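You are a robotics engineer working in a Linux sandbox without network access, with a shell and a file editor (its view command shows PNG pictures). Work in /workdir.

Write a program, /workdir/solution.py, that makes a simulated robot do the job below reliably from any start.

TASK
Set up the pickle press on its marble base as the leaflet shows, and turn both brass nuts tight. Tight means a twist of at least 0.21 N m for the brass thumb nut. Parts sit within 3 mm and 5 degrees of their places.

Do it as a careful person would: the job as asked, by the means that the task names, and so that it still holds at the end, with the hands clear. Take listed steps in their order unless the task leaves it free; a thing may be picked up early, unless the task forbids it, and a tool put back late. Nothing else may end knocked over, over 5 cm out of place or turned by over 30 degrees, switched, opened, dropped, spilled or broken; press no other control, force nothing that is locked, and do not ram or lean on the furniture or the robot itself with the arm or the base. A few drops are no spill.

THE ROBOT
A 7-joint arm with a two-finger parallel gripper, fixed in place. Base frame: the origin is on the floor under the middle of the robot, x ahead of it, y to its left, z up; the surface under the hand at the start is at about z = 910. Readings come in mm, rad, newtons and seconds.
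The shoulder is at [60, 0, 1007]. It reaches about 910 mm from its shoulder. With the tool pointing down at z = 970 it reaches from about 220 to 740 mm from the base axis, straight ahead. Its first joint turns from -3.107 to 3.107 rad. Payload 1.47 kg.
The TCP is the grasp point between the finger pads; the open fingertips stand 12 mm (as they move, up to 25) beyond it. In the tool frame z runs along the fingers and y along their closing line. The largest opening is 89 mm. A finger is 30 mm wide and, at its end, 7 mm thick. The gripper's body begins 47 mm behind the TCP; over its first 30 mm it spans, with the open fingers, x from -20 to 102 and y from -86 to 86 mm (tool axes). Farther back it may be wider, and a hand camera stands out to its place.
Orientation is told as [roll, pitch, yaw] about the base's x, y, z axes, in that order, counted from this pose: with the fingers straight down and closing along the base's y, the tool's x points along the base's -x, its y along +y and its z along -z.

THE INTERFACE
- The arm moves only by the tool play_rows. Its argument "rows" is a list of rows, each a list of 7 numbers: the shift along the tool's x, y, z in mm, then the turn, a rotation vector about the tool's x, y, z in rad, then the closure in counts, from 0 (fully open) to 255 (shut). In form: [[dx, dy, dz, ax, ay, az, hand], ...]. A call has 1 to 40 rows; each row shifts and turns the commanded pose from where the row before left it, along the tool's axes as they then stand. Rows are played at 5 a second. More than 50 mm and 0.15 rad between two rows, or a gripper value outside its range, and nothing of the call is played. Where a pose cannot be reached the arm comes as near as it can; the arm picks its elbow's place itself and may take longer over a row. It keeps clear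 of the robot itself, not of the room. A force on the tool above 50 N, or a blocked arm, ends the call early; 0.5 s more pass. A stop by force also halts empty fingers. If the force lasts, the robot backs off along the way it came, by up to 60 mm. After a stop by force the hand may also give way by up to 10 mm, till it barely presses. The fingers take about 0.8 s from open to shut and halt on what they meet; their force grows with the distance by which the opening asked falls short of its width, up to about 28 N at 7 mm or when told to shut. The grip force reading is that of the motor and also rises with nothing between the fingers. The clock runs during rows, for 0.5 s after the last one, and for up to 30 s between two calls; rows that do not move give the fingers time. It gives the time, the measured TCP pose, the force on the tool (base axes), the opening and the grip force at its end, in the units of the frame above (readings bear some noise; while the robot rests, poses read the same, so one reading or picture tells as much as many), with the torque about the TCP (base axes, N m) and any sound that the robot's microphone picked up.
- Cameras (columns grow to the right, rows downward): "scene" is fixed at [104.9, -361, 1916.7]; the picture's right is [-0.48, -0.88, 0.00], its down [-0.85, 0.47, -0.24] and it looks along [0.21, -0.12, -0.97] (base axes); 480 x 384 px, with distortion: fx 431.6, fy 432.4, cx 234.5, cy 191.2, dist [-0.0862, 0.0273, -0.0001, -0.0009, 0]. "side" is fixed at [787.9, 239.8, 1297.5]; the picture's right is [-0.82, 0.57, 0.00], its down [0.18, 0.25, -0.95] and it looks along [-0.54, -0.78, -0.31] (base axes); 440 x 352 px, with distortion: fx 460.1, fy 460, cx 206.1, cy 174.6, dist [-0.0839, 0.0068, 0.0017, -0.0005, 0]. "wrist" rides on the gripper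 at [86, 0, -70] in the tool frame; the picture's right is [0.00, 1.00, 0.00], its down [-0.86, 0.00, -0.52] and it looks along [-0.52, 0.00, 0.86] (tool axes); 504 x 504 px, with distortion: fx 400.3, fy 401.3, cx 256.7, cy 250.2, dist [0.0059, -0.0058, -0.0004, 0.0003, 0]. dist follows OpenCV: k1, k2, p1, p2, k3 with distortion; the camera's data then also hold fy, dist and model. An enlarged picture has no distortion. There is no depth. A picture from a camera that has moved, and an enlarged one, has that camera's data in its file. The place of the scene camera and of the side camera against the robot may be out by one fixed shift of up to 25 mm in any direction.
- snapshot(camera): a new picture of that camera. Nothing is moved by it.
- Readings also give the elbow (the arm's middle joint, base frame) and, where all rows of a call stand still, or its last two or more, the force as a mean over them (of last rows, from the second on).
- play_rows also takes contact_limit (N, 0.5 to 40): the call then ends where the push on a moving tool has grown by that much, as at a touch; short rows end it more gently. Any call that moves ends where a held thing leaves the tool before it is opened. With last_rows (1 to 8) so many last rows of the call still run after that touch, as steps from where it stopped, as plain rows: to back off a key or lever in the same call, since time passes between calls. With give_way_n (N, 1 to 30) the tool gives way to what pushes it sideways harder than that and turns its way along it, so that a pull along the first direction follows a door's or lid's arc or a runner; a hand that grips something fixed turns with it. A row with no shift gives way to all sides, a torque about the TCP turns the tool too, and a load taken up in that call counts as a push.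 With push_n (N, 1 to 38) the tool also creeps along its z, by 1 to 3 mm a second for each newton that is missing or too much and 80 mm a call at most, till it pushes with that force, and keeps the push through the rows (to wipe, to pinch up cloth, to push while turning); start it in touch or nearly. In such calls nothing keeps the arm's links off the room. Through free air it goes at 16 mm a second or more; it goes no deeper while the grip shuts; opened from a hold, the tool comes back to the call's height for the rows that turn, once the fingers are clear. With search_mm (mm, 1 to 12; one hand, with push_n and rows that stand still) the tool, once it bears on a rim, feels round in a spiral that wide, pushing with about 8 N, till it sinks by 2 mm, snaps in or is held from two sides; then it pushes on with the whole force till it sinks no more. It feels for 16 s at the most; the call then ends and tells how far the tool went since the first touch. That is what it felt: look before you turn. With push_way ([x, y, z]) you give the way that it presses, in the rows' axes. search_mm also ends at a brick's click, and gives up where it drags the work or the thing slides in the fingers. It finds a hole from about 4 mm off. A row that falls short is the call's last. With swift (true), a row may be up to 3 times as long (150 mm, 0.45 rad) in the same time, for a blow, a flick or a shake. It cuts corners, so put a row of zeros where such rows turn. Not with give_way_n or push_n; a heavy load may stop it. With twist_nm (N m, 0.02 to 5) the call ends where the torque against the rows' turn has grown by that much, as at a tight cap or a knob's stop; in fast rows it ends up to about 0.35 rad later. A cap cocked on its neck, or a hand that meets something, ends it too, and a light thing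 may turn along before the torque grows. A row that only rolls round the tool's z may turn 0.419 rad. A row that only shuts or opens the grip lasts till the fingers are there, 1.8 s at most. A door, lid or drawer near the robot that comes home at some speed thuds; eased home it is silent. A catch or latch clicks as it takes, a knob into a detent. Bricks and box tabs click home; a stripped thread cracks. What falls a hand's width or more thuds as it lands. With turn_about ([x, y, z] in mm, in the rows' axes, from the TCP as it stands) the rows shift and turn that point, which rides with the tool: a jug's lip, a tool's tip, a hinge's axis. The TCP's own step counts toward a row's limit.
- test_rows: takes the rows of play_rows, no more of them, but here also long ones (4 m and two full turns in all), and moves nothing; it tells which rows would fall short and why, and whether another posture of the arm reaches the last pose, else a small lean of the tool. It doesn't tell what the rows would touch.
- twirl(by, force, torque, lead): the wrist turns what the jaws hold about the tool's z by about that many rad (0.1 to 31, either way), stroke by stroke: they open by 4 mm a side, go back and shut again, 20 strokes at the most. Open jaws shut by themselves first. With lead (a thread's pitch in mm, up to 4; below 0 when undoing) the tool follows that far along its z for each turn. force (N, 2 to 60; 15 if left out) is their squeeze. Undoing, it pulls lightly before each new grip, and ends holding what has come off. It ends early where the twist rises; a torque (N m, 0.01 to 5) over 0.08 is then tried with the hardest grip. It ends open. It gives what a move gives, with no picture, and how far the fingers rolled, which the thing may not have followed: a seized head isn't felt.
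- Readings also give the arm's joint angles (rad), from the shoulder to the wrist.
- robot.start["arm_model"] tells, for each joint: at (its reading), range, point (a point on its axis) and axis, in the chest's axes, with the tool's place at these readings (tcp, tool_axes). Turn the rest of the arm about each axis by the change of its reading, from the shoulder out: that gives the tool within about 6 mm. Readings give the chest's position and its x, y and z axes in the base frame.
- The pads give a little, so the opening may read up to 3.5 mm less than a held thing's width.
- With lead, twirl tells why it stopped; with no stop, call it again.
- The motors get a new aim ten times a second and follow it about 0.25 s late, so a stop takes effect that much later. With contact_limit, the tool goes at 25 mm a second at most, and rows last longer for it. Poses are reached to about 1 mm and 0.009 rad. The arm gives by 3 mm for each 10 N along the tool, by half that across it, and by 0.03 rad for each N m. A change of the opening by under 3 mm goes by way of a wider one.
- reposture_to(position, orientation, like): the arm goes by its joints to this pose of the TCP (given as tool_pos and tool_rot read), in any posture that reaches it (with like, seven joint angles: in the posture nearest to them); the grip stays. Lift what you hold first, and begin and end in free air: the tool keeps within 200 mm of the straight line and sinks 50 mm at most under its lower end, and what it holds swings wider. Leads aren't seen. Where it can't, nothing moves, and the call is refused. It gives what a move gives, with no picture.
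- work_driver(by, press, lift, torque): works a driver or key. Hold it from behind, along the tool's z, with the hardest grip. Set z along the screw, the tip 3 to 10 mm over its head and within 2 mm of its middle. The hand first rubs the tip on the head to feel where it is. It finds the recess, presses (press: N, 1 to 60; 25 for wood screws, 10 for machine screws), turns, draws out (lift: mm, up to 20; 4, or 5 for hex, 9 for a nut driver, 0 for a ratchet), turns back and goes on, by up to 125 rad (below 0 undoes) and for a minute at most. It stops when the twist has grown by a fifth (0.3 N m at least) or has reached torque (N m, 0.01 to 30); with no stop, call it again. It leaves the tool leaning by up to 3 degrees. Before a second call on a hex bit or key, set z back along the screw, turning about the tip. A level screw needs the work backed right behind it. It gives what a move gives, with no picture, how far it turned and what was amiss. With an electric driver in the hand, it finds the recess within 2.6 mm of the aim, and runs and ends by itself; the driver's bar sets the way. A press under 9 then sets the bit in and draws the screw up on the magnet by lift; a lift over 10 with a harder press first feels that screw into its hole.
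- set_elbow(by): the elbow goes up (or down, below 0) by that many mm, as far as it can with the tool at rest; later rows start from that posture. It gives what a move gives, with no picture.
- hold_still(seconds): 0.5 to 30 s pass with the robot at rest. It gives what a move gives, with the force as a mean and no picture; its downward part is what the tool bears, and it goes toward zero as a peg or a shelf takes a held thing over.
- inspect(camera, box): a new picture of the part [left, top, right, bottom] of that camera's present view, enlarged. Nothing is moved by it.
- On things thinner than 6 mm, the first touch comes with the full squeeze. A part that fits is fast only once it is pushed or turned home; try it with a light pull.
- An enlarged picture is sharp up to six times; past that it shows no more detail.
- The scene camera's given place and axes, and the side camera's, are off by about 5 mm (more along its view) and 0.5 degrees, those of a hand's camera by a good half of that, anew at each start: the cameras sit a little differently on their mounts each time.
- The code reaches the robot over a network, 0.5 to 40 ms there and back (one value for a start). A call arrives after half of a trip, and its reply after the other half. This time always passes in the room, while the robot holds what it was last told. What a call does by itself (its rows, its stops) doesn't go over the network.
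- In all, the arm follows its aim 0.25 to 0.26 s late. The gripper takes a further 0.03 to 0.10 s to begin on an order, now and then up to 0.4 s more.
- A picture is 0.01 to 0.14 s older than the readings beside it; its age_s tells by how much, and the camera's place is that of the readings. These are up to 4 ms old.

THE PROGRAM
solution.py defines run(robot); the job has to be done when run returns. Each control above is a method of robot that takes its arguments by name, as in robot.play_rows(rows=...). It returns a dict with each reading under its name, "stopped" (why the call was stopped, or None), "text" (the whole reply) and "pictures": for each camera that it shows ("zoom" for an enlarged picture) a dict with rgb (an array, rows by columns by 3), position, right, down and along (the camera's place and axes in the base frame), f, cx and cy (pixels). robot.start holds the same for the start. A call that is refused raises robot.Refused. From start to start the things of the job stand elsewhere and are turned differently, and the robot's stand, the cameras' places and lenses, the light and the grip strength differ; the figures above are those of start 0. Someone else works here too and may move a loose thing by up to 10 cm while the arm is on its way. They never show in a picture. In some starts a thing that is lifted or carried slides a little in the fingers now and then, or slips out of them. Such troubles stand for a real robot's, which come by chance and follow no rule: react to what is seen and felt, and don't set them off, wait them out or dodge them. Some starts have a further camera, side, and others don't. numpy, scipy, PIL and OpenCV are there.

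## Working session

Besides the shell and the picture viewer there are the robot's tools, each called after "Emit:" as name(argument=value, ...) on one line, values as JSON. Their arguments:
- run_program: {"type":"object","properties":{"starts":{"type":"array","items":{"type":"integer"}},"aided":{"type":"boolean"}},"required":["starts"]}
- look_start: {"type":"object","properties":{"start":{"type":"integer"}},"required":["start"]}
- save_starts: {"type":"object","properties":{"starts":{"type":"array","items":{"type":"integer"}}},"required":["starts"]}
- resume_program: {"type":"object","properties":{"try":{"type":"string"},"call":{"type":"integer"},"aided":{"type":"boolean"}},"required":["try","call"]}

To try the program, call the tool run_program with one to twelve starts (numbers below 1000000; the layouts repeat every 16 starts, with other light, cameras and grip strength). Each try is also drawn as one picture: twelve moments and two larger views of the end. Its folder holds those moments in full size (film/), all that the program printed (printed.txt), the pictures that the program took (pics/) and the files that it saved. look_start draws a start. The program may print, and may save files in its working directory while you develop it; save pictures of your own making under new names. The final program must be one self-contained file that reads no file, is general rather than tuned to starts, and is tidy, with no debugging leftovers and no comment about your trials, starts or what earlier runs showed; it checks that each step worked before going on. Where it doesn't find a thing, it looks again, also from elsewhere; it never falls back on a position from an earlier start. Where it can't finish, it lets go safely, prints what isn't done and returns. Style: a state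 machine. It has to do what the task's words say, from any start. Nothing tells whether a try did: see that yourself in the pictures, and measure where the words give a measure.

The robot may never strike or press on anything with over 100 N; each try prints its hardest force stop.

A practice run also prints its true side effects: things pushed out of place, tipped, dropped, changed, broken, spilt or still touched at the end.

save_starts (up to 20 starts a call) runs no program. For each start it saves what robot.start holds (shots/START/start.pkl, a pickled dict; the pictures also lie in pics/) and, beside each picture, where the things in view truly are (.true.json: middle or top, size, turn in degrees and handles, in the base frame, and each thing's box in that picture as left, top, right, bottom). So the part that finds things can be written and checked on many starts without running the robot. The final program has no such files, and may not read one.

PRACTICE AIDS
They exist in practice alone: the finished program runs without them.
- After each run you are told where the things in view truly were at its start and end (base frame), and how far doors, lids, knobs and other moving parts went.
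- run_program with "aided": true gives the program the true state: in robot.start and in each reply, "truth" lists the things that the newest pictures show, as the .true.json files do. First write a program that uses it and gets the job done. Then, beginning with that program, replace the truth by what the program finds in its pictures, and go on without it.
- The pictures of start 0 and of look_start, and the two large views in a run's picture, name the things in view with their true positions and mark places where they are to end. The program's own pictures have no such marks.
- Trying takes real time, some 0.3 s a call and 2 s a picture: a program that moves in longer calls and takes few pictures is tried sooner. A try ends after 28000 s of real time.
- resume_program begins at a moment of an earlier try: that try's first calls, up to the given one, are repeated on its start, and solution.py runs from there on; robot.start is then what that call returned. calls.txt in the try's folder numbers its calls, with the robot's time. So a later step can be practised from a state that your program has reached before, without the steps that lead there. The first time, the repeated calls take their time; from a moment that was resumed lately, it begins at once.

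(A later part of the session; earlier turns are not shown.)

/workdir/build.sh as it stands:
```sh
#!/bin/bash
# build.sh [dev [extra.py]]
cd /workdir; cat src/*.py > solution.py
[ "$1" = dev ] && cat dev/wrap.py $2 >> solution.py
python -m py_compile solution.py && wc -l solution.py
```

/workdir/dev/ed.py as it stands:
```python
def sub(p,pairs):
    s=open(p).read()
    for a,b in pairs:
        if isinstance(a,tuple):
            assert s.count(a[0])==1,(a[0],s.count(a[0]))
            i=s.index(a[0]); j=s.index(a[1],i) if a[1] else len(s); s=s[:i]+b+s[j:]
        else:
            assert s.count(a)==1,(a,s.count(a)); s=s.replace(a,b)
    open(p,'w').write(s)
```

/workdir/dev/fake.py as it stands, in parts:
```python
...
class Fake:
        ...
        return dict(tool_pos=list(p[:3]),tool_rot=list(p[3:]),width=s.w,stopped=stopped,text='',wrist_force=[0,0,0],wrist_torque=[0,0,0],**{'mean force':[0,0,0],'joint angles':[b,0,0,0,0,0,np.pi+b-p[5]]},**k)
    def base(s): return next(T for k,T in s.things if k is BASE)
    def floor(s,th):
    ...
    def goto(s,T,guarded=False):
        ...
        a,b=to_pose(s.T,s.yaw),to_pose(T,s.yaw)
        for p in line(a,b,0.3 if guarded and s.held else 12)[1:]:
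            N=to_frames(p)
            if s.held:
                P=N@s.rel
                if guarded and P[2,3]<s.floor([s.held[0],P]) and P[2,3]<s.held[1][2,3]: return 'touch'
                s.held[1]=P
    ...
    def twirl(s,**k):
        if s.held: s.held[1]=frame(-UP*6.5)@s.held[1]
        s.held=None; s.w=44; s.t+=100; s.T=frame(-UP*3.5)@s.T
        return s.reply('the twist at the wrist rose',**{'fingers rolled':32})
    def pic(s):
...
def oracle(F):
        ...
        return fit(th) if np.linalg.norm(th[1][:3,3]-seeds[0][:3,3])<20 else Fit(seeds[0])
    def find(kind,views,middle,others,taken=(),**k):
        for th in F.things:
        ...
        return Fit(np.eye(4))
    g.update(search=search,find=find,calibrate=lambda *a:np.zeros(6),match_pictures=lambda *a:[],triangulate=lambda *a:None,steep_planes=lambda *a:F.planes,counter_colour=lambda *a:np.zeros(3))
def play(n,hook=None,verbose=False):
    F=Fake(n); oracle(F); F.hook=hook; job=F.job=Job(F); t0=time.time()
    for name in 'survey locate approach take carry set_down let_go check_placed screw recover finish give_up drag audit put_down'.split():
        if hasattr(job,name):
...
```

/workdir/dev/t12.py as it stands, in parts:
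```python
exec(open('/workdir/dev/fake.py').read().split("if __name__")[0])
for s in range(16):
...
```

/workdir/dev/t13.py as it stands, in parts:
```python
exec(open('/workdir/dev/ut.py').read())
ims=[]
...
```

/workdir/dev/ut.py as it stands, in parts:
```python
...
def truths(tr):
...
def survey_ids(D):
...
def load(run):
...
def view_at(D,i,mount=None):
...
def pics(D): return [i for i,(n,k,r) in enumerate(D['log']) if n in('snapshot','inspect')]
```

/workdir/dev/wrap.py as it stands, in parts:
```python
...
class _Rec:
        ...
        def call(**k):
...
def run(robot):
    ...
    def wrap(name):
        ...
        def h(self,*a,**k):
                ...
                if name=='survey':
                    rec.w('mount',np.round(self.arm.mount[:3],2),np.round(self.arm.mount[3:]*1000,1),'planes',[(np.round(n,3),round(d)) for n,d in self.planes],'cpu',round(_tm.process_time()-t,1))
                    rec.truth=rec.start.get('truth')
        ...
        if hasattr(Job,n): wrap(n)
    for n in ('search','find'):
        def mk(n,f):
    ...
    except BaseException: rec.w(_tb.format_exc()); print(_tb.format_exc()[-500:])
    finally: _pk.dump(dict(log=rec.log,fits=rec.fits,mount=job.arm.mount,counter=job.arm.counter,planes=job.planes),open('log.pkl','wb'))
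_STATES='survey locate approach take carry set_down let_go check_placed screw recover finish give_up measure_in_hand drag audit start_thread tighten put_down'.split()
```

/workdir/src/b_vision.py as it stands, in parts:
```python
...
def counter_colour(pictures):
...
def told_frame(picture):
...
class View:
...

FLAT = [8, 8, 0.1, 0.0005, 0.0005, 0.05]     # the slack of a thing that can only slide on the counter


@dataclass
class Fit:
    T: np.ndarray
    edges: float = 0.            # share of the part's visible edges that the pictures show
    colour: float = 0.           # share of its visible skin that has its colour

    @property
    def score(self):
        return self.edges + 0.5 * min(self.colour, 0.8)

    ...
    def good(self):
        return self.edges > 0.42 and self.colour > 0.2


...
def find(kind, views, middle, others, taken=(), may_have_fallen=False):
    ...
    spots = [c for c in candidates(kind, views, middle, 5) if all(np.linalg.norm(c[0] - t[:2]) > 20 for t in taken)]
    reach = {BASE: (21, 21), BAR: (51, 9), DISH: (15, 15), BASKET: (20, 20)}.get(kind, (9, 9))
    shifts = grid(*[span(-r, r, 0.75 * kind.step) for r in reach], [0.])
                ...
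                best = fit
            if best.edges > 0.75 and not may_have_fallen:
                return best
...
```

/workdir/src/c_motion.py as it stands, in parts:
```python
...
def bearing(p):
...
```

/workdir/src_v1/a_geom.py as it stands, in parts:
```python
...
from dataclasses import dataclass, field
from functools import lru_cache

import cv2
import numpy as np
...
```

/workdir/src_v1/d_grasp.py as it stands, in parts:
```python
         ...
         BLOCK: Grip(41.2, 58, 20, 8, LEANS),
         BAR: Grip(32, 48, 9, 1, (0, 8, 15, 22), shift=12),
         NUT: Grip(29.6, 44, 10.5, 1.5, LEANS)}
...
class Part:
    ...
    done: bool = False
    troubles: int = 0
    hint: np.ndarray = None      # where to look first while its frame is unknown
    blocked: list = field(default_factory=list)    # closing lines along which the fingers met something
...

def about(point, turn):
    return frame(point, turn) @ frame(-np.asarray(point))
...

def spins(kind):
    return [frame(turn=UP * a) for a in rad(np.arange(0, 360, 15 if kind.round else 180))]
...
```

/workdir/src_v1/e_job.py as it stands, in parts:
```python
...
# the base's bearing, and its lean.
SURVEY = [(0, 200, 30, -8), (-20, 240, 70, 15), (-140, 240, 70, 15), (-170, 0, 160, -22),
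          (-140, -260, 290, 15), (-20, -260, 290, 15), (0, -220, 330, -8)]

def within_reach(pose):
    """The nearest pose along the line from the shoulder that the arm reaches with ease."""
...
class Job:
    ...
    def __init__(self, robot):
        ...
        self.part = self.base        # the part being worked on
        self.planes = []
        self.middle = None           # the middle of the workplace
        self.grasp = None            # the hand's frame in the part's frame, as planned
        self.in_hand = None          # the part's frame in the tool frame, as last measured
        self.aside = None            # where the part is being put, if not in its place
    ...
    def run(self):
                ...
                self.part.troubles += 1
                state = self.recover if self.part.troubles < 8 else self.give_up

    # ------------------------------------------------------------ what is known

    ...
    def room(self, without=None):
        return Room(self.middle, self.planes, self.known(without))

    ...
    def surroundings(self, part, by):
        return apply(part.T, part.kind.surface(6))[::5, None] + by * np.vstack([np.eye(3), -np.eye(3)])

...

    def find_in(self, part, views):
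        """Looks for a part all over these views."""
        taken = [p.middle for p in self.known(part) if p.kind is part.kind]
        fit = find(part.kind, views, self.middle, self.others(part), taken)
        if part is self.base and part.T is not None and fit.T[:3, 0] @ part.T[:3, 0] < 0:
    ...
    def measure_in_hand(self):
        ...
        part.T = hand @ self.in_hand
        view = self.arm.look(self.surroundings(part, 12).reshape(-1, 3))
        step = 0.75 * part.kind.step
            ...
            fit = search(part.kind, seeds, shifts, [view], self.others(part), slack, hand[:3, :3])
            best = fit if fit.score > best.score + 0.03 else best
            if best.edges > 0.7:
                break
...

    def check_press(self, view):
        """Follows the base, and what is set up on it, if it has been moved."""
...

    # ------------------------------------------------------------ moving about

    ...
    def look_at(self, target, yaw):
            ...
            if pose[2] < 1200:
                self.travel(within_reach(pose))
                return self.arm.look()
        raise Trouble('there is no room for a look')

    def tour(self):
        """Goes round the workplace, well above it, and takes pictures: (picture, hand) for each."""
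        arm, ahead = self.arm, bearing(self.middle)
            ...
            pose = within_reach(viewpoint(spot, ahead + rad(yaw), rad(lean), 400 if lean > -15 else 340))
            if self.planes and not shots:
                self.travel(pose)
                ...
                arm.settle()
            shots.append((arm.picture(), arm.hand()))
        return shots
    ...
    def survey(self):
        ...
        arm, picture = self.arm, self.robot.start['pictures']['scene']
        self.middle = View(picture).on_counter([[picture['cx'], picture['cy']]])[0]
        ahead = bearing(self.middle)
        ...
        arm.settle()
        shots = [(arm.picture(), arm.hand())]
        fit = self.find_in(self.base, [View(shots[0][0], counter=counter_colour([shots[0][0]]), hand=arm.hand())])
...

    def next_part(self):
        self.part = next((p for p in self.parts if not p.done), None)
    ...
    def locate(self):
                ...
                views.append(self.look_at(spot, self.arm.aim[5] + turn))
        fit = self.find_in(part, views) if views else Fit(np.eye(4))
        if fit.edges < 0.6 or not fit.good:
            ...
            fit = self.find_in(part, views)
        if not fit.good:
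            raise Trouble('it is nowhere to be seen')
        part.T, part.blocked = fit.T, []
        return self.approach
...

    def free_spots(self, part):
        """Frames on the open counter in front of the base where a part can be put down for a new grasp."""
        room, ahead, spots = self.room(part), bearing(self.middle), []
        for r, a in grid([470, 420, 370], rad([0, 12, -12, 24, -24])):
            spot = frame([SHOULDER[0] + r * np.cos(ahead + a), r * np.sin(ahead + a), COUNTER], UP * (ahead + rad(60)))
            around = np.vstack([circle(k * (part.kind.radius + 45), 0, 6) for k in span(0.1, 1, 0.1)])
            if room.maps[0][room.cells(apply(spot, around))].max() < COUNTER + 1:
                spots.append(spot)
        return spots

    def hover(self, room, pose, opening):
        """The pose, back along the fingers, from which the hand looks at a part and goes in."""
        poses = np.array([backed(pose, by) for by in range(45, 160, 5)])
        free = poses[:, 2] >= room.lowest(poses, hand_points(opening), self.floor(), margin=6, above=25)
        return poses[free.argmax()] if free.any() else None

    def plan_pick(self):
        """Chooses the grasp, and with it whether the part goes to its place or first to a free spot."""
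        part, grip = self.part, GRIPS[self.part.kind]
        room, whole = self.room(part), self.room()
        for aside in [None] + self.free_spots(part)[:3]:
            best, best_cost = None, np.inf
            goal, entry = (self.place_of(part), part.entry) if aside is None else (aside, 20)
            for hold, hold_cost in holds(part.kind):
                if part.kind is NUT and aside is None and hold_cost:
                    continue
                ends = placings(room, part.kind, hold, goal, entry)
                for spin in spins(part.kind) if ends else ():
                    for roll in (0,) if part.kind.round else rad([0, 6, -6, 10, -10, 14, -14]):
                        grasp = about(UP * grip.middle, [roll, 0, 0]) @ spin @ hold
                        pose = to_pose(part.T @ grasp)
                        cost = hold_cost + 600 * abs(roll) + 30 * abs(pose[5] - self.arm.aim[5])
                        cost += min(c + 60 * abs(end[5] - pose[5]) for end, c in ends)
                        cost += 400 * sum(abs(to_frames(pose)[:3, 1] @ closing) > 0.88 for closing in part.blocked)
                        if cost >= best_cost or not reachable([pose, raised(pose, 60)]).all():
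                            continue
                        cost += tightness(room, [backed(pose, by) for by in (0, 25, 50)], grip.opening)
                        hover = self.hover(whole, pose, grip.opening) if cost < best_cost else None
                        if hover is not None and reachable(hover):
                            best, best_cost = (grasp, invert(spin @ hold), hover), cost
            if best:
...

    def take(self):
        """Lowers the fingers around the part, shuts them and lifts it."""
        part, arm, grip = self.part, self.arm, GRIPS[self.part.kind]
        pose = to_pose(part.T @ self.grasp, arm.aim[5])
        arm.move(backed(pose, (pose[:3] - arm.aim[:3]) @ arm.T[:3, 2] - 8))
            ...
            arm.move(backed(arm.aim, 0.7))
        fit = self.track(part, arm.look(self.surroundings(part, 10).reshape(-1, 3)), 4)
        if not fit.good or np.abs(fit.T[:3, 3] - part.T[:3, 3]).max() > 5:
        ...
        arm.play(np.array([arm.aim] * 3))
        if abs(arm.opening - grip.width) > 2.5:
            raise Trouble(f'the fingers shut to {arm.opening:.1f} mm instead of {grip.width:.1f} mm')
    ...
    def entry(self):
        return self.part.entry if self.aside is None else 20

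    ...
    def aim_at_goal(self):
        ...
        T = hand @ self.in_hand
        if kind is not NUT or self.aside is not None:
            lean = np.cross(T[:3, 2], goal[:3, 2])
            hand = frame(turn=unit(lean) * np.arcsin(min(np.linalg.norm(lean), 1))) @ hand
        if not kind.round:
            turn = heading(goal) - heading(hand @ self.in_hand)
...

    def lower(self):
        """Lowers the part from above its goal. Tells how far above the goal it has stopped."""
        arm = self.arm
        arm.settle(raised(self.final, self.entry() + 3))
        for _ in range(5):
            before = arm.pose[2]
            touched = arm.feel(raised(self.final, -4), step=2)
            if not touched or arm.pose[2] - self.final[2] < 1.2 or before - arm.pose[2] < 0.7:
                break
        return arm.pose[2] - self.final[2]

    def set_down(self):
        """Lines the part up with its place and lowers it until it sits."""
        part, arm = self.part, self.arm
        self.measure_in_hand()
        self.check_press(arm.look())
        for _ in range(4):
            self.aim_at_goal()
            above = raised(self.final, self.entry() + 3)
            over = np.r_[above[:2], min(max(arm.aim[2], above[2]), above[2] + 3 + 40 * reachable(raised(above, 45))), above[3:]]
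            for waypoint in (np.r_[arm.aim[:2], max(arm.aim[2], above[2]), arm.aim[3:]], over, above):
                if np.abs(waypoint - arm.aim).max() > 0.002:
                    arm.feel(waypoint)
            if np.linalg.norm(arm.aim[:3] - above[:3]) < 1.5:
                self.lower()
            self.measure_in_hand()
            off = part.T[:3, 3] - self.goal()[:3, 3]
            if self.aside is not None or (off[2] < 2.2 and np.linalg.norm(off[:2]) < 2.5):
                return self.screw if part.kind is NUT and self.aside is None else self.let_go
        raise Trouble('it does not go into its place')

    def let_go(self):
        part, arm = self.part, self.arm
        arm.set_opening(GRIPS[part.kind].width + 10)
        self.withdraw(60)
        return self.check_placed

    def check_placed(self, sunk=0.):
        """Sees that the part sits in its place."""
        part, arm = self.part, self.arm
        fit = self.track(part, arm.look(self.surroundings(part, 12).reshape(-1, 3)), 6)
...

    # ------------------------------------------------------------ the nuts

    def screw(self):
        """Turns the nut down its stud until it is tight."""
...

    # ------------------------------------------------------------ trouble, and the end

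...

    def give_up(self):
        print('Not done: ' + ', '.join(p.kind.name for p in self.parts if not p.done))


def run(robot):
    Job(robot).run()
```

```bash
cd /workdir && sed -i 's/reach = {BASE: (21, 21), BAR: (51, 9), DISH: (15, 15), BASKET: (20, 20)}.get(kind, (9, 9))/reach = (51, 9) if kind is BAR else (21, 21) if kind.radius > 44 else (9, 9)/' src/b_vision.py && cat > dev/t14.py <<'EOF'
# false fits: the part is looked for where it is not
exec(open('/workdir/dev/ut.py').read())
rng=np.random.default_rng(0); Fit.good=property(lambda f:True); out={}
for run in sys.argv[1:]:
    D=load(run); P=pics(D); V=[view_at(D,i) for i in survey_ids(D)]; tr=truths(D['log'][0][2]['truth']); mid=tr[0][1][:3,3]
    for k in (DISH,BASKET,PLATE,BLOCK,BAR,NUT):
        real=[apply(T,UP*8) for a,T,_ in tr if a is k]
        taken=[r+[dx,dy,0] for r in real for dx in range(-120,121,20) for dy in range(-120,121,20) if np.hypot(dx,dy)<k.radius+20]
        f=find(k,V,mid,[],taken); out.setdefault((k.name,'find'),[]).append((round(f.edges,2),round(f.colour,2)))
        for i in rng.choice(P[8:],6):
            v=view_at(D,i); c=v.on_counter(np.array([rng.uniform(150,350,2)]))[0]
            if any(a is k and np.linalg.norm(T[:2,3]-c[:2])<k.radius*2+20 for a,T,_ in v.truth): continue
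            T=frame(c+UP*rng.choice([0,12]),UP*rng.uniform(0,3)); st=.75*k.step
            f=search(k,[T],grid(span(-9,9,st),span(-9,9,st),[0.]),[v],[],[5,5,3,.02,.02,.05]); out.setdefault((k.name,'track'),[]).append((round(f.edges,2),round(f.colour,2)))
for k,o in out.items(): print(k,[(float(a),float(b)) for a,b in sorted(o,key=lambda x:-x[0]-.5*x[1])[:7]])
EOF
time python dev/t14.py 019_start16 019_start18 019_start21 019_start28
```

```text
('drip dish', 'find') [(0.45, 0.27), (0.43, 0.31), (0.44, 0.26), (0.36, 0.25)]
('drip dish', 'track') [(0.43, 0.0), (0.32, 0.05), (0.29, 0.01), (0.27, 0.02), (0.24, 0.03), (0.24, 0.02), (0.0, 0.0)]
('cucumber basket', 'find') [(0.56, 0.83), (0.53, 0.76), (0.5, 0.79), (0.5, 0.78)]
('cucumber basket', 'track') [(0.32, 0.48), (0.18, 0.59), (0.44, 0.02), (0.31, 0.26), (0.43, 0.0), (0.42, 0.0), (0.38, 0.06)]
('pressing plate', 'find') [(0.45, 0.7), (0.42, 0.72), (0.39, 0.77), (0.4, 0.74)]
('pressing plate', 'track') [(0.21, 0.74), (0.24, 0.58), (0.3, 0.42), (0.49, 0.03), (0.4, 0.11), (0.4, 0.07), (0.34, 0.15)]
('pressing block', 'find') [(0.53, 0.73), (0.51, 0.75), (0.46, 0.81), (0.54, 0.48)]
('pressing block', 'track') [(0.36, 0.8), (0.5, 0.37), (0.63, 0.08), (0.41, 0.37), (0.34, 0.46), (0.4, 0.31), (0.37, 0.3)]
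('cross bar', 'find') [(0.43, 0.45), (0.37, 0.53), (0.35, 0.53), (0.36, 0.48)]
('thumb nut', 'find') [(0.5, 0.55), (0.46, 0.62), (0.41, 0.58), (0.0, 0.0)]
('thumb nut', 'track') [(0.49, 0.81), (0.45, 0.72), (0.38, 0.84), (0.35, 0.75), (0.39, 0.48), (0.54, 0.03), (0.38, 0.3)]
('cross bar', 'track') [(0.34, 0.19), (0.22, 0.16), (0.23, 0.08), (0.19, 0.09)]
real	2m11.300s
user	2m8.597s
sys	0m4.039s
```

```bash
cd /workdir && python - <<'EOF'
exec(open('dev/ed.py').read())
sub('src/b_vision.py',[
("        return self.edges > 0.42 and self.colour > 0.2\n",
 "        return self.edges > 0.6 and self.colour > 0.15\n\n    @property\n    def sure(self):\n        return self.good and self.edges > 0.73\n\n\ndef best_of(*fits):\n    return max(fits, key=lambda fit: (fit.good, fit.score))\n"),
("            if best.edges > 0.75 and not may_have_fallen:","            if best.sure and not may_have_fallen:"),
])
sub('src/d_grasp.py',[
("    troubles: int = 0\n","    troubles: float = 0.\n"),
("def spins(kind):",'''def rolls(kind):
    """Turns about its length with which the bar can be taken close to a wall."""
    return [0.] if kind.round else rad([0, 6, -6, 10, -10, 14, -14, 18, -18, 21, -21])


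def spins(kind):'''),
])
sub('src/e_job.py',[
(("SURVEY = [","def within_reach"),'''SURVEY = [(40, 110, 16, 0), (0, 200, 30, -8), (-20, 240, 70, 15), (-140, 240, 70, 15), (-170, 0, 160, -22),
          (-140, -260, 290, 15), (-20, -260, 290, 15), (0, -220, 330, -8), (40, -110, 344, 0)]
PATIENCE = 8                     # troubles with one part before the job is given up


'''),
("        self.planes = []\n","        self.planes, self.bare = [], None\n"),
("self.part.troubles < 8 else self.give_up\n\n    # ---","self.part.troubles < PATIENCE else self.give_up\n\n    # ---"),
("Room(self.middle, self.planes, self.known(without))","Room(self.middle, self.planes, self.bare, self.known(without))"),
("    def find_in(self, part, views):","    def find_in(self, part, views, may_have_fallen=False):"),
("self.others(part), taken)","self.others(part), taken, may_have_fallen)"),
("            best = fit if fit.score > best.score + 0.03 else best\n            if best.edges > 0.7:","            best = fit if fit.score > best.score + 0.03 else best\n            if best.sure:"),
(("    def check_press(self, view):","    # ------------------------------------------------------------ moving about"),'''    def check_press(self):
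        """Follows the base, and what is set up on it, if it has been moved."""
        base, view = self.base, self.arm.look()
        still = refine(BASE, base.T, [view], self.others(base), STILL, windows=(1, 0.7, 0.5))
        if still.edges < 0.55:
            fit = best_of(self.track(base, view, 6), self.find_in(base, [view]))
            if fit.good and fit.edges > still.edges + 0.2:
                motion = fit.T @ invert(base.T)
                for part in [base] + [p for p in self.parts if p.done]:
                    part.T = motion @ part.T

'''),
("            if self.planes and not shots:","            if self.bare is not None and not shots:"),
("            shots.append((arm.picture(), arm.hand()))","            shots.append(arm.shot())"),
("takes pictures: (picture, hand) for each.","takes pictures."),
("        self.middle = View(picture).on_counter","        self.middle = View(picture, told_frame(picture)).on_counter"),
(("        shots = [(arm.picture(), arm.hand())]","    def next_part(self):"),'''        shots = [arm.shot()]
        arm.counter = counter_colour([shots[0][0]])
        fit = self.find_in(self.base, [arm.view(shots[0])])
        if fit.good:
            self.middle = fit.T[:3, 3]
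        shots += self.tour()

        pictures = [picture for picture, _ in shots]
        matches = match_pictures(pictures)
        arm.mount, arm.counter = calibrate(shots, matches, arm.mount), counter_colour(pictures)
        views = [arm.view(shot) for shot in shots]
        for part in [self.base] + self.parts:
            fit = self.find_in(part, views)
            part.T = fit.T if fit.good else None
        if self.base.T is None:
            raise Trouble('it is nowhere to be seen')
        self.base.T = refine(BASE, self.base.T, views, self.others(self.base), FLAT, windows=(1.5, 1, 0.7, 0.5)).T
        self.middle = self.base.T[:3, 3]
        self.planes = steep_planes(triangulate(views, matches), np.array([p.middle for p in self.known()]))
        self.bare = bare_counter(views, map_cells(self.middle))
        return self.next_part

'''),
(("        fit = self.find_in(part, views) if views else Fit(np.eye(4))","        if not fit.good:\n            raise Trouble('it is nowhere to be seen')\n        part.T, part.blocked"),'''        fit = self.find_in(part, views, True) if views else Fit(np.eye(4))
        if not fit.sure:
            views += [self.arm.view(shot) for shot in self.tour()]
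            fit = best_of(fit, self.find_in(part, views, True))
'''),
(("    def free_spots(self, part):","    def take(self):"),'''    def free_spots(self, part):
        """Frames on the bare counter where a part can be put down for a new grasp, the nearest first."""
        room, kind, spots = self.room(part), part.kind, []
        foot = kind.solids[0].surface(8) * [1, 1, 0]
        around = (foot[:, None] + circle(14, 0, 8)).reshape(-1, 3)
        hand = np.vstack([foot, *(circle(r, 0, 8) for r in span(5, 75, 7))])
        for r, a in grid(np.arange(320, 561, 30), bearing(self.middle) + rad(np.arange(-40, 41, 4))):
            for yaw in [0.] if kind.round else rad(np.arange(0, 180, 15)):
                spot = frame([SHOULDER[0] + r * np.cos(a), r * np.sin(a), COUNTER], UP * yaw)
                if not room.covered(apply(spot, around)) and room.maps[0][room.cells(apply(spot, hand))].max() < COUNTER + 30:
                    spots.append(spot)
                    break
        return sorted(spots, key=lambda T: np.linalg.norm(T[:3, 3] - (part.middle + self.middle) / 2))

    def hover(self, room, pose, opening):
        """The pose, back along the fingers, from which the hand looks at a part and goes in."""
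        poses = np.array([backed(pose, by) for by in range(45, 160, 5)])
        free = poses[:, 2] >= room.lowest(poses, hand_points(opening), self.floor(), margin=6, above=25)
        return poses[free.argmax()] if free.any() else None

    def choose_grasp(self, room, T, aside):
        """The best grasp of the part, lying at T, for bringing it to its place or to a spot aside; None if there is none."""
        part, grip = self.part, GRIPS[self.part.kind]
        goal, entry = (self.place_of(part), part.entry) if aside is None else (aside, ASIDE_ENTRY)
        best, best_cost = None, np.inf
        for hold, hold_cost in holds(part.kind):
            if part.kind is NUT and aside is None and hold_cost:
                continue
            ends = placings(room, part.kind, hold, goal, entry)
            for spin, roll in product(spins(part.kind) if ends else (), rolls(part.kind)[:1 if aside is None else None]):
                hand = about(UP * grip.middle, [roll, 0, 0]) @ spin @ hold
                hand[2, 3] += abs(np.sin(roll)) * grip.opening / 2
                pose = to_pose(T @ hand)
                cost = hold_cost + 600 * abs(roll) + 30 * abs(pose[5] - self.arm.aim[5])
                cost += min(c + 60 * abs(end[5] - pose[5]) for end, c in ends)
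                cost += 400 * sum(abs(to_frames(pose)[:3, 1] @ closing) > 0.88 for closing in part.blocked)
                if cost >= best_cost or not reachable([pose, raised(pose, 60)]).all():
                    continue
                covered = room.covered(apply(to_frames(pose), hand_points(grip.opening)))
                cost += np.inf if roll and covered > 0.3 else 150 * covered
                cost += tightness(room, [backed(pose, by) for by in (0, 25, 50)], grip.opening)
                hover = self.hover(room, pose, grip.opening) if cost < best_cost else None
                if hover is not None and reachable(hover):
                    held = about(UP * grip.middle, [roll / 2, 0, 0]) @ spin @ hold
                    best, best_cost = Grasp(hand, invert(held), hover, grip.width + 18 * abs(np.sin(roll))), cost
        return best

    def plan_pick(self):
        """Chooses the grasp, and with it whether the part goes to its place or first to a free spot."""
        room = self.room(self.part)
        for self.aside in [None] + self.free_spots(self.part)[:9:4]:
            self.grasp = self.choose_grasp(room, self.part.T, self.aside)
            if self.grasp:
                self.in_hand = self.grasp.in_hand
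                return True
        return False

    def sight(self, part):
        """Looks whether the part lies where it was last seen. Tells how far it is from there."""
        arm = self.arm
        view = arm.look(self.surroundings(part, 14))
        fit = self.track(part, view)
        if not fit.sure:
            fit = best_of(fit, self.find_in(part, [view, arm.look()]))
        if not fit.good:
            raise Trouble('it is no longer where it was')
        points = np.array([[0, 0, 0], [0, 0, part.kind.height]]) if part.kind.round else part.kind.surface(6)
        moved = np.abs(apply(fit.T, points) - apply(part.T, points)).max()
        part.T = fit.T
        return moved

    def approach(self):
        """Goes to just above the part and sees whether it is still there."""
        part = self.part
        if not self.plan_pick():
            return self.drag
        self.arm.set_opening(GRIPS[part.kind].opening)
        self.travel(self.grasp.hover)
        if self.sight(part) < 6:
            return self.take
        part.troubles += 0.5
        return self.approach if part.troubles < PATIENCE else self.give_up

    def plan_drag(self):
        """The shortest pull of the bar along its length, over bare counter, after which the hand can take it."""
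        part, room = self.part, self.room(self.part)
        for length, way, aside in product(range(60, 181, 20), (1, -1), self.free_spots(part)[:1]):
            ahead = apply(part.T, grid(way * span(130, 108 + length, 4), span(-8, 8, 4), [0.]))
            pulled = part.T @ frame([way * length, 0, 0])
            if room.covered(ahead) > 0.15 or not self.choose_grasp(room, pulled, aside):
                continue
            for lean, side in product(rad([10, 20, 30]), (1, -1)):
                hand = to_frames([way * 45, 0, BAR.height, 0, -lean, side * np.pi / 2])
                hand[:3, 3] -= hand[:3, :3] @ [-PAD, 0, tip_length(0)]
                pose, end = to_pose(part.T @ hand), to_pose(pulled @ hand)
                poses = [backed(pose, 60), *line(pose, end, 10), backed(end, 60)]
                if reachable(poses).all() and room.clearance(poses, hand_points(0)) == 12:
                    return hand, way * length
        raise Trouble('the hand finds no way to take it')

    def drag(self):
        """Pulls the bar out of a narrow place with the fingertips pressed on it."""
        part, arm = self.part, self.arm
        if part.kind is not BAR or part.T[2, 3] > COUNTER + 6:
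            raise Trouble('the hand finds no way to take it')
        hand, length = self.plan_drag()
        arm.set_opening(0)
        self.travel(self.hover(self.room(), to_pose(part.T @ hand), 0))
        part.troubles += 0.5
        if self.sight(part) < 6:
            pose = to_pose(part.T @ hand, arm.aim[5])
            arm.settle(raised(pose, 8))
            arm.feel(raised(pose, -5), limit=7, step=1.5)
            arm.feel(arm.aim + np.r_[part.T[:2, 0] * length, 0, 0, 0, 0], limit=18, step=5)
            part.T = frame((arm.aim - pose)[:3] * [1, 1, 0]) @ part.T
            self.withdraw(60)
            self.sight(part)
        return self.approach if part.troubles < PATIENCE else self.give_up

'''),
("        pose = to_pose(part.T @ self.grasp, arm.aim[5])","        pose = to_pose(part.T @ self.grasp.hand, arm.aim[5])"),
("        if abs(arm.opening - grip.width) > 2.5:","        if not grip.width - 2.5 < arm.opening < self.grasp.widest + 2.5:"),
("        return self.part.entry if self.aside is None else 20","        return self.part.entry if self.aside is None else ASIDE_ENTRY"),
("        self.travel(within_reach(pose))\n        return self.set_down\n","        self.travel(within_reach(pose))\n        return self.set_down if self.aside is None else self.put_aside\n"),
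("        if kind is not NUT or self.aside is not None:\n            lean = np.cross(T[:3, 2], goal[:3, 2])\n            hand = frame(turn=unit(lean) * np.arcsin(min(np.linalg.norm(lean), 1))) @ hand\n",
 "        lean = np.cross(T[:3, 2], goal[:3, 2])\n        hand = frame(turn=unit(lean) * np.arcsin(min(np.linalg.norm(lean), 1))) @ hand\n"),
(("    def lower(self):","    # ------------------------------------------------------------ the nuts"),'''    def lower(self):
        """Brings the part over its goal and lowers it until it bears on something."""
        arm, above = self.arm, raised(self.final, self.entry() + 3)
        height = min(max(arm.aim[2], above[2]), above[2] + 3 + 40 * reachable(raised(above, 45)))
        for waypoint in (np.r_[arm.aim[:2], max(arm.aim[2], above[2]), arm.aim[3:]], np.r_[above[:2], height, above[3:]], above):
            if np.abs(waypoint - arm.aim).max() > 0.002:
                arm.feel(waypoint)
        if np.linalg.norm(arm.aim[:3] - above[:3]) > 1.5:
            return
        arm.settle(above)
        for _ in range(5):
            before = arm.pose[2]
            touched = arm.feel(raised(self.final, -4), step=2)
            if not touched or arm.pose[2] - self.final[2] < 1.2 or before - arm.pose[2] < 0.7:
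                break

    def put_aside(self):
        self.lower()
        self.part.T = self.aside @ frame((self.arm.aim - self.final)[:3] * 0)
        return self.let_go

    def set_down(self):
        """Lines the part up with its place and lowers it until it sits."""
        part, arm = self.part, self.arm
        self.measure_in_hand()
        self.check_press()
        for nudge in NUDGES:
            self.aim_at_goal()
            self.final[:2] += nudge
            self.lower()
            self.measure_in_hand()
            off = part.T[:3, 3] - self.goal()[:3, 3]
            if off[2] < 2.2 and np.linalg.norm(off[:2]) < 2.5:
                if part.kind is not NUT:
                    return self.let_go
                if self.caught():
                    return self.screw
        raise Trouble('it does not go into its place')

    def let_go(self):
        part, arm = self.part, self.arm
        arm.set_opening(GRIPS[part.kind].width + 10)
        self.withdraw(60)
        if self.aside is None:
            return self.check_placed
        self.sight(part)
        return self.approach

    def check_placed(self):
        """Sees that the part sits in its place."""
        part, arm = self.part, self.arm
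        fit = self.track(part, arm.look(self.surroundings(part, 12)), 6)
        if not fit.good:
            raise Trouble('it is not where it was let go')
        part.T = fit.T
        self.check_press()
        sideways, upwards, leaning = self.misplaced(part, part.T, THREAD_LENGTH * (part.kind is NUT))
        if sideways > 2.8 or abs(upwards) > 2.8 or leaning > rad(3.5):
            raise Trouble(f'it sits {sideways:.1f} mm beside and {upwards:.1f} mm above its place, '
                          f'tilted by {np.degrees(leaning):.1f} degrees')
        part.done = True
        return self.next_part

'''),
(("    def screw(self):","    # ------------------------------------------------------------ trouble"),'''    def caught(self):
        """Pulls lightly at the nut. Tells whether the thread holds it."""
        arm, start = self.arm, self.arm.aim
        held = arm.feel(raised(start, 4), step=1) and arm.pose[2] < start[2] + 2.5
        arm.move(start, 2)
        return held

    def screw(self):
        """Takes the nut anew, square on its stud, and turns it down until it is tight."""
        part, arm, grip = self.part, self.arm, GRIPS[NUT]
        arm.set_opening(grip.opening)
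        place, hold = self.place_of(part), next(holds(NUT))[0]
        arm.settle(np.r_[(place @ hold)[:3, 3], 0, 0, arm.aim[5]])
        for _ in range(6):
            stopped = arm.call('twirl', by=31, force=15, torque=TIGHT, lead=THREAD_LEAD)
            arm.aim = arm.pose
            if stopped:
                break
        self.withdraw(20)
        if 'torque asked' not in stopped:
            raise Trouble('it does not get tight')
        part.T = frame(-UP * THREAD_LENGTH) @ place
        return self.check_placed

'''),
(("    def give_up(self):","def run(robot):"),'''    def give_up(self):
        """Sets down what the hand holds, and draws the hand away."""
        arm = self.arm
        try:
            if arm.holding:
                arm.feel(raised(arm.aim, COUNTER - 5 - arm.aim[2] + tip_length(arm.opening)))
            arm.set_opening(min(max(arm.opening + 10, 15), FULL_OPENING))
            self.withdraw(100)
        except Trouble as trouble:
            print(f'The hand could not be drawn away: {trouble}')
        print('Not done: ' + ', '.join(p.kind.name for p in self.parts if not p.done))


'''),
("        return apply(part.T, part.kind.surface(6))[::5, None] + by * np.vstack([np.eye(3), -np.eye(3)])",
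 "        return (apply(part.T, part.kind.surface(6))[::5, None] + by * np.vstack([np.eye(3), -np.eye(3)])).reshape(-1, 3)"),
("view = self.arm.look(self.surroundings(part, 12).reshape(-1, 3))","view = self.arm.look(self.surroundings(part, 12))"),
("arm.look(self.surroundings(part, 10).reshape(-1, 3)), 4)","arm.look(self.surroundings(part, 10)), 4)"),
("PATIENCE = 8 ","NUDGES = [(0, 0), (0, 0), (0.7, 0), (-0.4, 0.6), (-0.4, -0.6)]    # sideways, for one try after another at setting a part in\nASIDE_ENTRY = 20.\nPATIENCE = 8 "),
("        self.part.T = self.aside @ frame((self.arm.aim - self.final)[:3] * 0)\n","        self.part.T = self.aside @ frame(turn=UP * (heading(self.arm.T @ self.in_hand) - heading(self.aside)))\n"),
("        self.grasp = None            # the hand's frame in the part's frame, as planned\n","        self.grasp = None\n"),
])
sub('src/a_geom.py',[("from functools import lru_cache\n","from functools import lru_cache\nfrom itertools import product\n")])
sub('src/b_vision.py',[("# the slack of a thing that can only slide on the counter\n","# the slack of a thing that can only slide on the counter\nSTILL = [0.4, 0.4, 0.1, 0.0005, 0.0005, 0.003]\n")])
sub('src/d_grasp.py',[("def about(point, turn):",'''@dataclass
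class Grasp:
    hand: np.ndarray             # the hand's frame in the part's frame
    in_hand: np.ndarray          # the part's frame in the tool frame, once the fingers have shut
    hover: np.ndarray            # the pose from which the hand goes in
    widest: float                # the most that the opening should then read


def about(point, turn):''')])
sub('dev/fake.py',[("calibrate=lambda *a:np.zeros(6),","calibrate=lambda a,b,m:m,refine=lambda k,T,*a,**kw:search(k,[T]),bare_counter=lambda v,cells:F.bare(cells),"),
("    def base(s):","""    def bare(s,cells):
        U,V=cells@s.u,cells@s.v; b=np.ones(U.shape,bool); wall=-s.planes[0][1]; leaf=(s.planes[1][0][2]*COUNTER-s.planes[1][1])/np.cos(rad(18))
        b&=(U<wall-8)&(V<leaf-8)&(V>leaf-440)
        for c in (wall-163,wall-590): b&=~((abs(U-c)<90)&(abs(V-(leaf-140))<115))
        for k,T in s.things: b&=k.solids[0].distance(apply(invert(T),cells)*[1,1,0]+UP*(k.solids[0].surface(6)[:,2].mean()))>10 if not k.round else np.linalg.norm((cells-T[:3,3])[...,:2],axis=-1)>k.radius+10
        return b
    def base(s):"""),
("            if s.held:\n                P=N@s.rel\n","""            if s.state=='drag' and guarded:
                bar=next(t for t in s.things if t[0] is BAR); low=apply(N,hand_points(0))[:,2].min()
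                if low<bar[1][2,3]+17.5 and N[2,3]<s.T[2,3]-.01: s.T=N; return 'touch'
                if low<bar[1][2,3]+19: bar[1]=frame((N-s.T)[:3,3]*[1,1,0])@bar[1]
            if s.held:
                P=N@s.rel
                if guarded and s.held[0] is NUT and s.held[1][2,3]<COUNTER+150 and s.floor(s.held)>COUNTER and P[2,3]>s.held[1][2,3]+.05: return 'touch'
"""),
("line(a,b,0.3 if guarded and s.held else 12)","line(a,b,0.3 if guarded and (s.held or s.state=='drag') else 12)"),
("        if s.held: s.held[1]=frame(-UP*6.5)@s.held[1]\n","        th=min(s.things,key=lambda t:np.linalg.norm(t[1][:3,3]-s.T[:3,3])); th[1]=frame(-UP*6.5)@th[1]\n"),
("'the twist at the wrist rose'","'the twist at the wrist rose to the torque asked for'"),
("drag audit put_down","drag audit put_aside"),
])
sub('dev/wrap.py',[("np.round(self.arm.mount[:3],2),np.round(self.arm.mount[3:]*1000,1)","np.round(self.arm.mount[:3,3],2)"),("tighten put_down","tighten put_aside caught check_press"),("for n in ('search','find'):","for n in ('search','find','refine'):"),("planes=job.planes)","planes=job.planes,bare=job.bare,middle=job.middle)")])
EOF
python dev/fake.py 6 -v; python dev/fake.py 0 2 11
```

```text
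    survey marble base [ 323.83  214.46 1220.  ] [  0.     0.   379.11]  0.1s
layout 6: sim 4s calls 3 pics 1 cpu 0s; tight: []
layout 0: sim 4s calls 3 pics 1 cpu 0s; tight: []
layout 2: sim 4s calls 3 pics 1 cpu 0s; tight: []
layout 11: sim 4s calls 3 pics 1 cpu 0s; tight: []Traceback (most recent call last):
  File "/workdir/dev/fake.py", line 127, in play
    try: job.run()
         ~~~~~~~^^
  File "<string>", line 1001, in run
  File "/workdir/dev/fake.py", line 122, in h
    try: return f(*a,**k)
                ~^^^^^^^^
  File "<string>", line 1152, in survey
  File "<string>", line 1054, in find_in
TypeError: oracle.<locals>.find() takes from 4 to 5 positional arguments but 6 were given
Traceback (most recent call last):
  File "/workdir/dev/fake.py", line 127, in play
    try: job.run()
         ~~~~~~~^^
  File "<string>", line 1001, in run
  File "/workdir/dev/fake.py", line 122, in h
    try: return f(*a,**k)
                ~^^^^^^^^
  File "<string>", line 1152, in survey
  File "<string>", line 1054, in find_in
TypeError: oracle.<locals>.find() takes from 4 to 5 positional arguments but 6 were given
Traceback (most recent call last):
  File "/workdir/dev/fake.py", line 127, in play
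    try: job.run()
         ~~~~~~~^^
  File "<string>", line 1001, in run
  File "/workdir/dev/fake.py", line 122, in h
    try: return f(*a,**k)
                ~^^^^^^^^
  File "<string>", line 1152, in survey
  File "<string>", line 1054, in find_in
TypeError: oracle.<locals>.find() takes from 4 to 5 positional arguments but 6 were given
Traceback (most recent call last):
  File "/workdir/dev/fake.py", line 127, in play
    try: job.run()
         ~~~~~~~^^
  File "<string>", line 1001, in run
  File "/workdir/dev/fake.py", line 122, in h
    try: return f(*a,**k)
                ~^^^^^^^^
  File "<string>", line 1152, in survey
  File "<string>", line 1054, in find_in
TypeError: oracle.<locals>.find() takes from 4 to 5 positional arguments but 6 were given
```

```bash
cd /workdir && sed -i 's/def find(kind,views,middle,others,taken=(),\*\*k):/def find(kind,views,middle,others,taken=(),*a,**k):/' dev/fake.py && python dev/fake.py 6 -v 2>&1 | tail -32; python dev/fake.py 0 2 11 2>&1 | tail -20
```

```text
cross bar: the hand finds no way to take it
    recover cross bar [ 473.19  357.1  1146.43] [  0.   0. 114.] aside 0.0s
    locate cross bar [ 632.56  178.51 1116.8 ] [  0.   0. 324.] aside 0.5s
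    approach cross bar [ 632.56  178.51 1116.8 ] [  0.   0. 324.] aside 1.6s
    drag cross bar [ 632.56  178.51 1116.8 ] [  0.   0. 324.] aside 2.4s
cross bar: the hand finds no way to take it
    recover cross bar [ 594.37  166.6  1170.8 ] [  0.   0. 324.] aside 0.1s
    locate cross bar [ 629.11  184.91 1116.8 ] [  0.   0. 264.] aside 0.4s
    approach cross bar [ 629.11  184.91 1116.8 ] [  0.   0. 264.] aside 2.3s
    drag cross bar [ 580.68   52.52 1013.45] [  0. -10. 316.] aside 2.7s
    approach cross bar [604.35  75.87 984.97] [-21.   0.  46.] aside 2.4s
    take cross bar [615.88  64.44 955.12] [-21.   0.  46.] aside 0.1s
    carry cross bar [615.88  64.44 955.12] [-21.   0.  46.] aside 0.0s
cross bar: the hand finds no way to set it down
    recover cross bar [615.88  64.44 960.12] [-21.   0.  46.] aside 1.6s
    carry cross bar [615.88  64.44 960.12] [-21.   0.  46.] aside 0.0s
cross bar: the hand finds no way to set it down
    recover cross bar [615.88  64.44 965.12] [-21.   0.  46.] aside 1.2s
    carry cross bar [615.88  64.44 965.12] [-21.   0.  46.] aside 0.0s
cross bar: the hand finds no way to set it down
    recover cross bar [615.88  64.44 970.12] [-21.   0.  46.] aside 1.2s
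    carry cross bar [615.88  64.44 970.12] [-21.   0.  46.] aside 0.0s
cross bar: the hand finds no way to set it down
    recover cross bar [615.88  64.44 975.12] [-21.   0.  46.] aside 1.1s
    carry cross bar [615.88  64.44 975.12] [-21.   0.  46.] aside 0.0s
cross bar: the hand finds no way to set it down
    recover cross bar [615.88  64.44 980.12] [-21.   0.  46.] aside 1.0s
    carry cross bar [615.88  64.44 980.12] [-21.   0.  46.] aside 0.0s
cross bar: the hand finds no way to set it down
Not done: cross bar, thumb nut, thumb nut
    give_up cross bar [ 608.66   71.41 1039.63] [-21.   0.  46.] aside 0.1s
layout 6: sim 183s calls 123 pics 46 cpu 28s; tight: [('set_down', 'dish', 2.9, 'base'), ('set_down', 'plate', 3.4, 'basket'), ('set_down', 'block', 2.8, 'plate'), ('take', 'bar', 0.0, 'plane'), ('give_up', 'bar', -0.6, 'counter')]
cross bar: the hand finds no way to set it down
cross bar: the hand finds no way to set it down
cross bar: the hand finds no way to set it down
cross bar: the hand finds no way to set it down
cross bar: the hand finds no way to set it down
cross bar: the hand finds no way to set it down
Not done: cross bar, thumb nut, thumb nut
layout 0: sim 159s calls 105 pics 40 cpu 15s; tight: [('set_down', 'dish', 4.6, 'base'), ('set_down', 'plate', 3.5, 'basket'), ('give_up', 'bar', -0.8, 'counter')]
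The press is set up and both nuts are tight.
layout 2: sim 398s calls 142 pics 59 cpu 9s; tight: [('set_down', 'dish', 2.9, 'base'), ('let_go', 'dish', 3.1, 'base'), ('set_down', 'basket', 4.8, 'dish'), ('set_down', 'plate', 3.2, 'basket'), ('set_down', 'bar', 3.1, 'base'), ('take', 'nut', 2.6, 'counter'), ('set_down', 'nut', 3.0, 'base')]
cross bar: the hand finds no way to set it down
cross bar: the hand finds no way to set it down
cross bar: the hand finds no way to set it down
cross bar: the hand finds no way to set it down
cross bar: the hand finds no way to set it down
cross bar: the hand finds no way to set it down
cross bar: the hand finds no way to set it down
cross bar: the hand finds no way to set it down
Not done: cross bar, thumb nut, thumb nut
layout 11: sim 155s calls 104 pics 40 cpu 14s; tight: [('set_down', 'dish', 4.6, 'base'), ('set_down', 'plate', 3.4, 'basket'), ('give_up', 'bar', -0.5, 'counter')]
```

```bash
cd /workdir && python - <<'EOF'
exec(open('dev/ed.py').read())
sub('src/e_job.py',[
(("    def plan_drag(self):","    def take(self):"),'''    def plan_drag(self):
        """A pull at one end of the bar over bare counter, along its length and then out to one side.

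        Gives the hand's frame on the bar and the shifts at the corner and at the end of its way, in the bar's frame.
        """
        T, room = self.part.T, self.room(self.part)
        for length, way, side in product(range(170, -1, -10), (1, -1), (1, -1)):
            swept = np.vstack([grid(way * span(125, 126 + length, 4), span(-8, 8, 4), [0.]),
                               grid(way * span(length + 40, length + 108, 4), side * span(30, 75, 4), [0.])])
            if room.covered(apply(T, swept)) > 0.1:
                continue
            shifts = np.array([[way * length, 0, 0], [way * length, side * 60, 0]])
            for lean in rad([10, 20, 30]):
                hand = to_frames([way * 70, 0, BAR.height, 0, -lean, -side * np.pi / 2])
                hand[:3, 3] -= hand[:3, :3] @ [-PAD, 0, tip_length(0)]
                start, corner, end = (to_pose(T @ frame(shift) @ hand) for shift in (np.zeros(3), *shifts))
                poses = [backed(start, 60), *line(start, corner, 10), *line(corner, end, 10), backed(end, 60)]
                if reachable(poses).all() and room.clearance(poses, hand_points(0)) == 12:
                    return hand, shifts
        raise Trouble('the hand finds no way to take it')

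    def drag(self):
        """Pulls the bar out of a narrow place, with the fingertips pressed on it."""
        part, arm = self.part, self.arm
        if part.kind is not BAR or part.T[2, 3] > COUNTER + 6:
            raise Trouble('the hand finds no way to take it')
        hand, shifts = self.plan_drag()
        arm.set_opening(0)
        self.travel(self.hover(self.room(), to_pose(part.T @ hand), 0))
        part.troubles += 0.5
        if self.sight(part) < 6:
            pose = to_pose(part.T @ hand, arm.aim[5])
            arm.move(raised(pose, 8))
            arm.settle()
            arm.feel(raised(pose, -5), limit=7, step=1.5)
            start = arm.aim
            for shift in shifts:
                arm.feel(start + np.r_[part.T[:2, :2] @ shift[:2], 0, 0, 0, 0], limit=18, step=5)
            part.T = part.T @ frame(shifts.mean(0))
            self.withdraw(100)
            self.sight(part)
        return self.approach if part.troubles < PATIENCE else self.give_up

'''),
("r * np.sin(a), COUNTER], UP * yaw)","r * np.sin(a), COUNTER + ASIDE_GAP], UP * yaw)"),
("ASIDE_ENTRY = 20.\n","ASIDE_GAP, ASIDE_ENTRY = 6., 16.  # a spot aside is planned this far above the counter, and neared from this far above\n"),
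("arm.feel(raised(self.final, -4), step=2)\n            if not touched or arm.pose[2] - self.final[2] < 1.2 or","arm.feel(raised(seat, -4), step=2)\n            if not touched or arm.pose[2] - seat[2] < 1.2 or"),
("        arm.settle(above)\n","        arm.settle(above)\n        seat = self.final if self.aside is None else raised(self.final, -ASIDE_GAP)\n"),
("self.part.T = self.aside @ frame(turn=UP * (heading(self.arm.T @ self.in_hand) - heading(self.aside)))","self.part.T = frame(self.aside[:3, 3] - UP * ASIDE_GAP, UP * heading(self.arm.T @ self.in_hand))"),
])
sub('src/d_grasp.py',[("rad([0, 6, -6, 10, -10, 14, -14, 18, -18, 21, -21])","rad([0, 6, -6, 10, -10, 14, -14])")])
sub('dev/fake.py',[("bar[1]=frame((N-s.T)[:3,3]*[1,1,0])@bar[1]","d=(N-s.T)[:3,3]*[1,1,0]; a=bar[1][:3,0]*np.sign((N[:3,3]-bar[1][:3,3])@bar[1][:3,0]); bar[1]=frame(d)@about(s.T[:3,3],np.cross(a,d)/155)@bar[1]")])
EOF
python dev/fake.py 6 -v 2>&1 | tail -22; python dev/fake.py 0 11 2>&1 | tail -20
```

```text
    drag cross bar [ 471.8    25.95 1053.31] [  0. -10. 316.] aside 0.8s
    approach cross bar [557.21  40.01 980.37] [  0.     0.   204.35]  1.3s
    take cross bar [557.22  40.04 947.57] [  0.     0.   204.35]  0.1s
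    carry cross bar [ 480.06  366.69 1105.31] [  0.   0. 234.]  0.5s
    set_down cross bar [ 480.02  366.6  1060.73] [  0.   0. 234.]  0.1s
    let_go cross bar [ 480.02  366.6  1120.73] [  0.   0. 234.]  0.1s
    check_placed cross bar [ 480.02  366.6  1120.73] [  0.   0. 234.]  0.0s
    approach thumb nut [641.08 195.7  993.24] [  0.   0. 239.]  0.6s
    take thumb nut [641.24 196.14 960.25] [  0.   0. 239.]  0.1s
    carry thumb nut [ 508.84  413.01 1106.15] [  0.   0. 234.]  0.5s
    set_down thumb nut [ 523.79  426.67 1085.81] [  0.   0. 234.]  0.1s
    screw thumb nut [ 508.84  413.01 1094.15] [  0.   0. 234.]  0.0s
    check_placed thumb nut [ 508.84  413.01 1094.15] [  0.   0. 234.]  0.0s
    approach thumb nut [605.91 149.11 993.  ] [  0.   0. 235.]  0.7s
    take thumb nut [605.98 149.02 960.1 ] [  0.   0. 235.]  0.1s
    carry thumb nut [ 422.46  287.4  1106.15] [  0.   0. 234.]  0.3s
    set_down thumb nut [ 422.32  287.8  1085.86] [  0.   0. 234.]  0.1s
    screw thumb nut [ 422.46  287.4  1102.15] [  0.   0. 234.]  0.0s
    check_placed thumb nut [ 422.46  287.4  1102.15] [  0.   0. 234.]  0.0s
The press is set up and both nuts are tight.
    finish marble base [ 422.46  287.4  1180.  ] [  0.   0. 234.]  0.1s
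layout 6: sim 418s calls 151 pics 61 cpu 15s; tight: [('set_down', 'dish', 2.8, 'base'), ('set_down', 'block', 2.8, 'plate'), ('take', 'bar', 1.1, 'counter'), ('set_down', 'bar', 3.1, 'base'), ('let_go', 'bar', 2.4, 'block'), ('approach', 'nut', 3.6, 'nut'), ('set_down', 'nut', 3.0, 'base')]
The press is set up and both nuts are tight.
layout 0: sim 448s calls 175 pics 65 cpu 17s; tight: [('set_down', 'dish', 4.3, 'base'), ('set_down', 'plate', 3.4, 'basket'), ('take', 'bar', 0.2, 'counter'), ('put_aside', 'bar', 3.5, 'counter'), ('let_go', 'bar', 2.5, 'block'), ('set_down', 'bar', 1.7, 'block'), ('set_down', 'nut', 2.9, 'base')]
The press is set up and both nuts are tight.
layout 11: sim 444s calls 174 pics 65 cpu 16s; tight: [('set_down', 'dish', 4.4, 'base'), ('set_down', 'plate', 3.2, 'basket'), ('take', 'bar', -0.1, 'counter'), ('put_aside', 'bar', 3.5, 'counter'), ('let_go', 'bar', 2.4, 'block'), ('set_down', 'bar', 1.5, 'block'), ('set_down', 'nut', 3.0, 'base')]
```

```bash
cd /workdir && sed -i 's/BAR: Grip(32, 48, 9, 1, (0/BAR: Grip(32, 48, 9, 1.5, (0/' src/d_grasp.py && ./build.sh dev
```

```text
1572 solution.py
```

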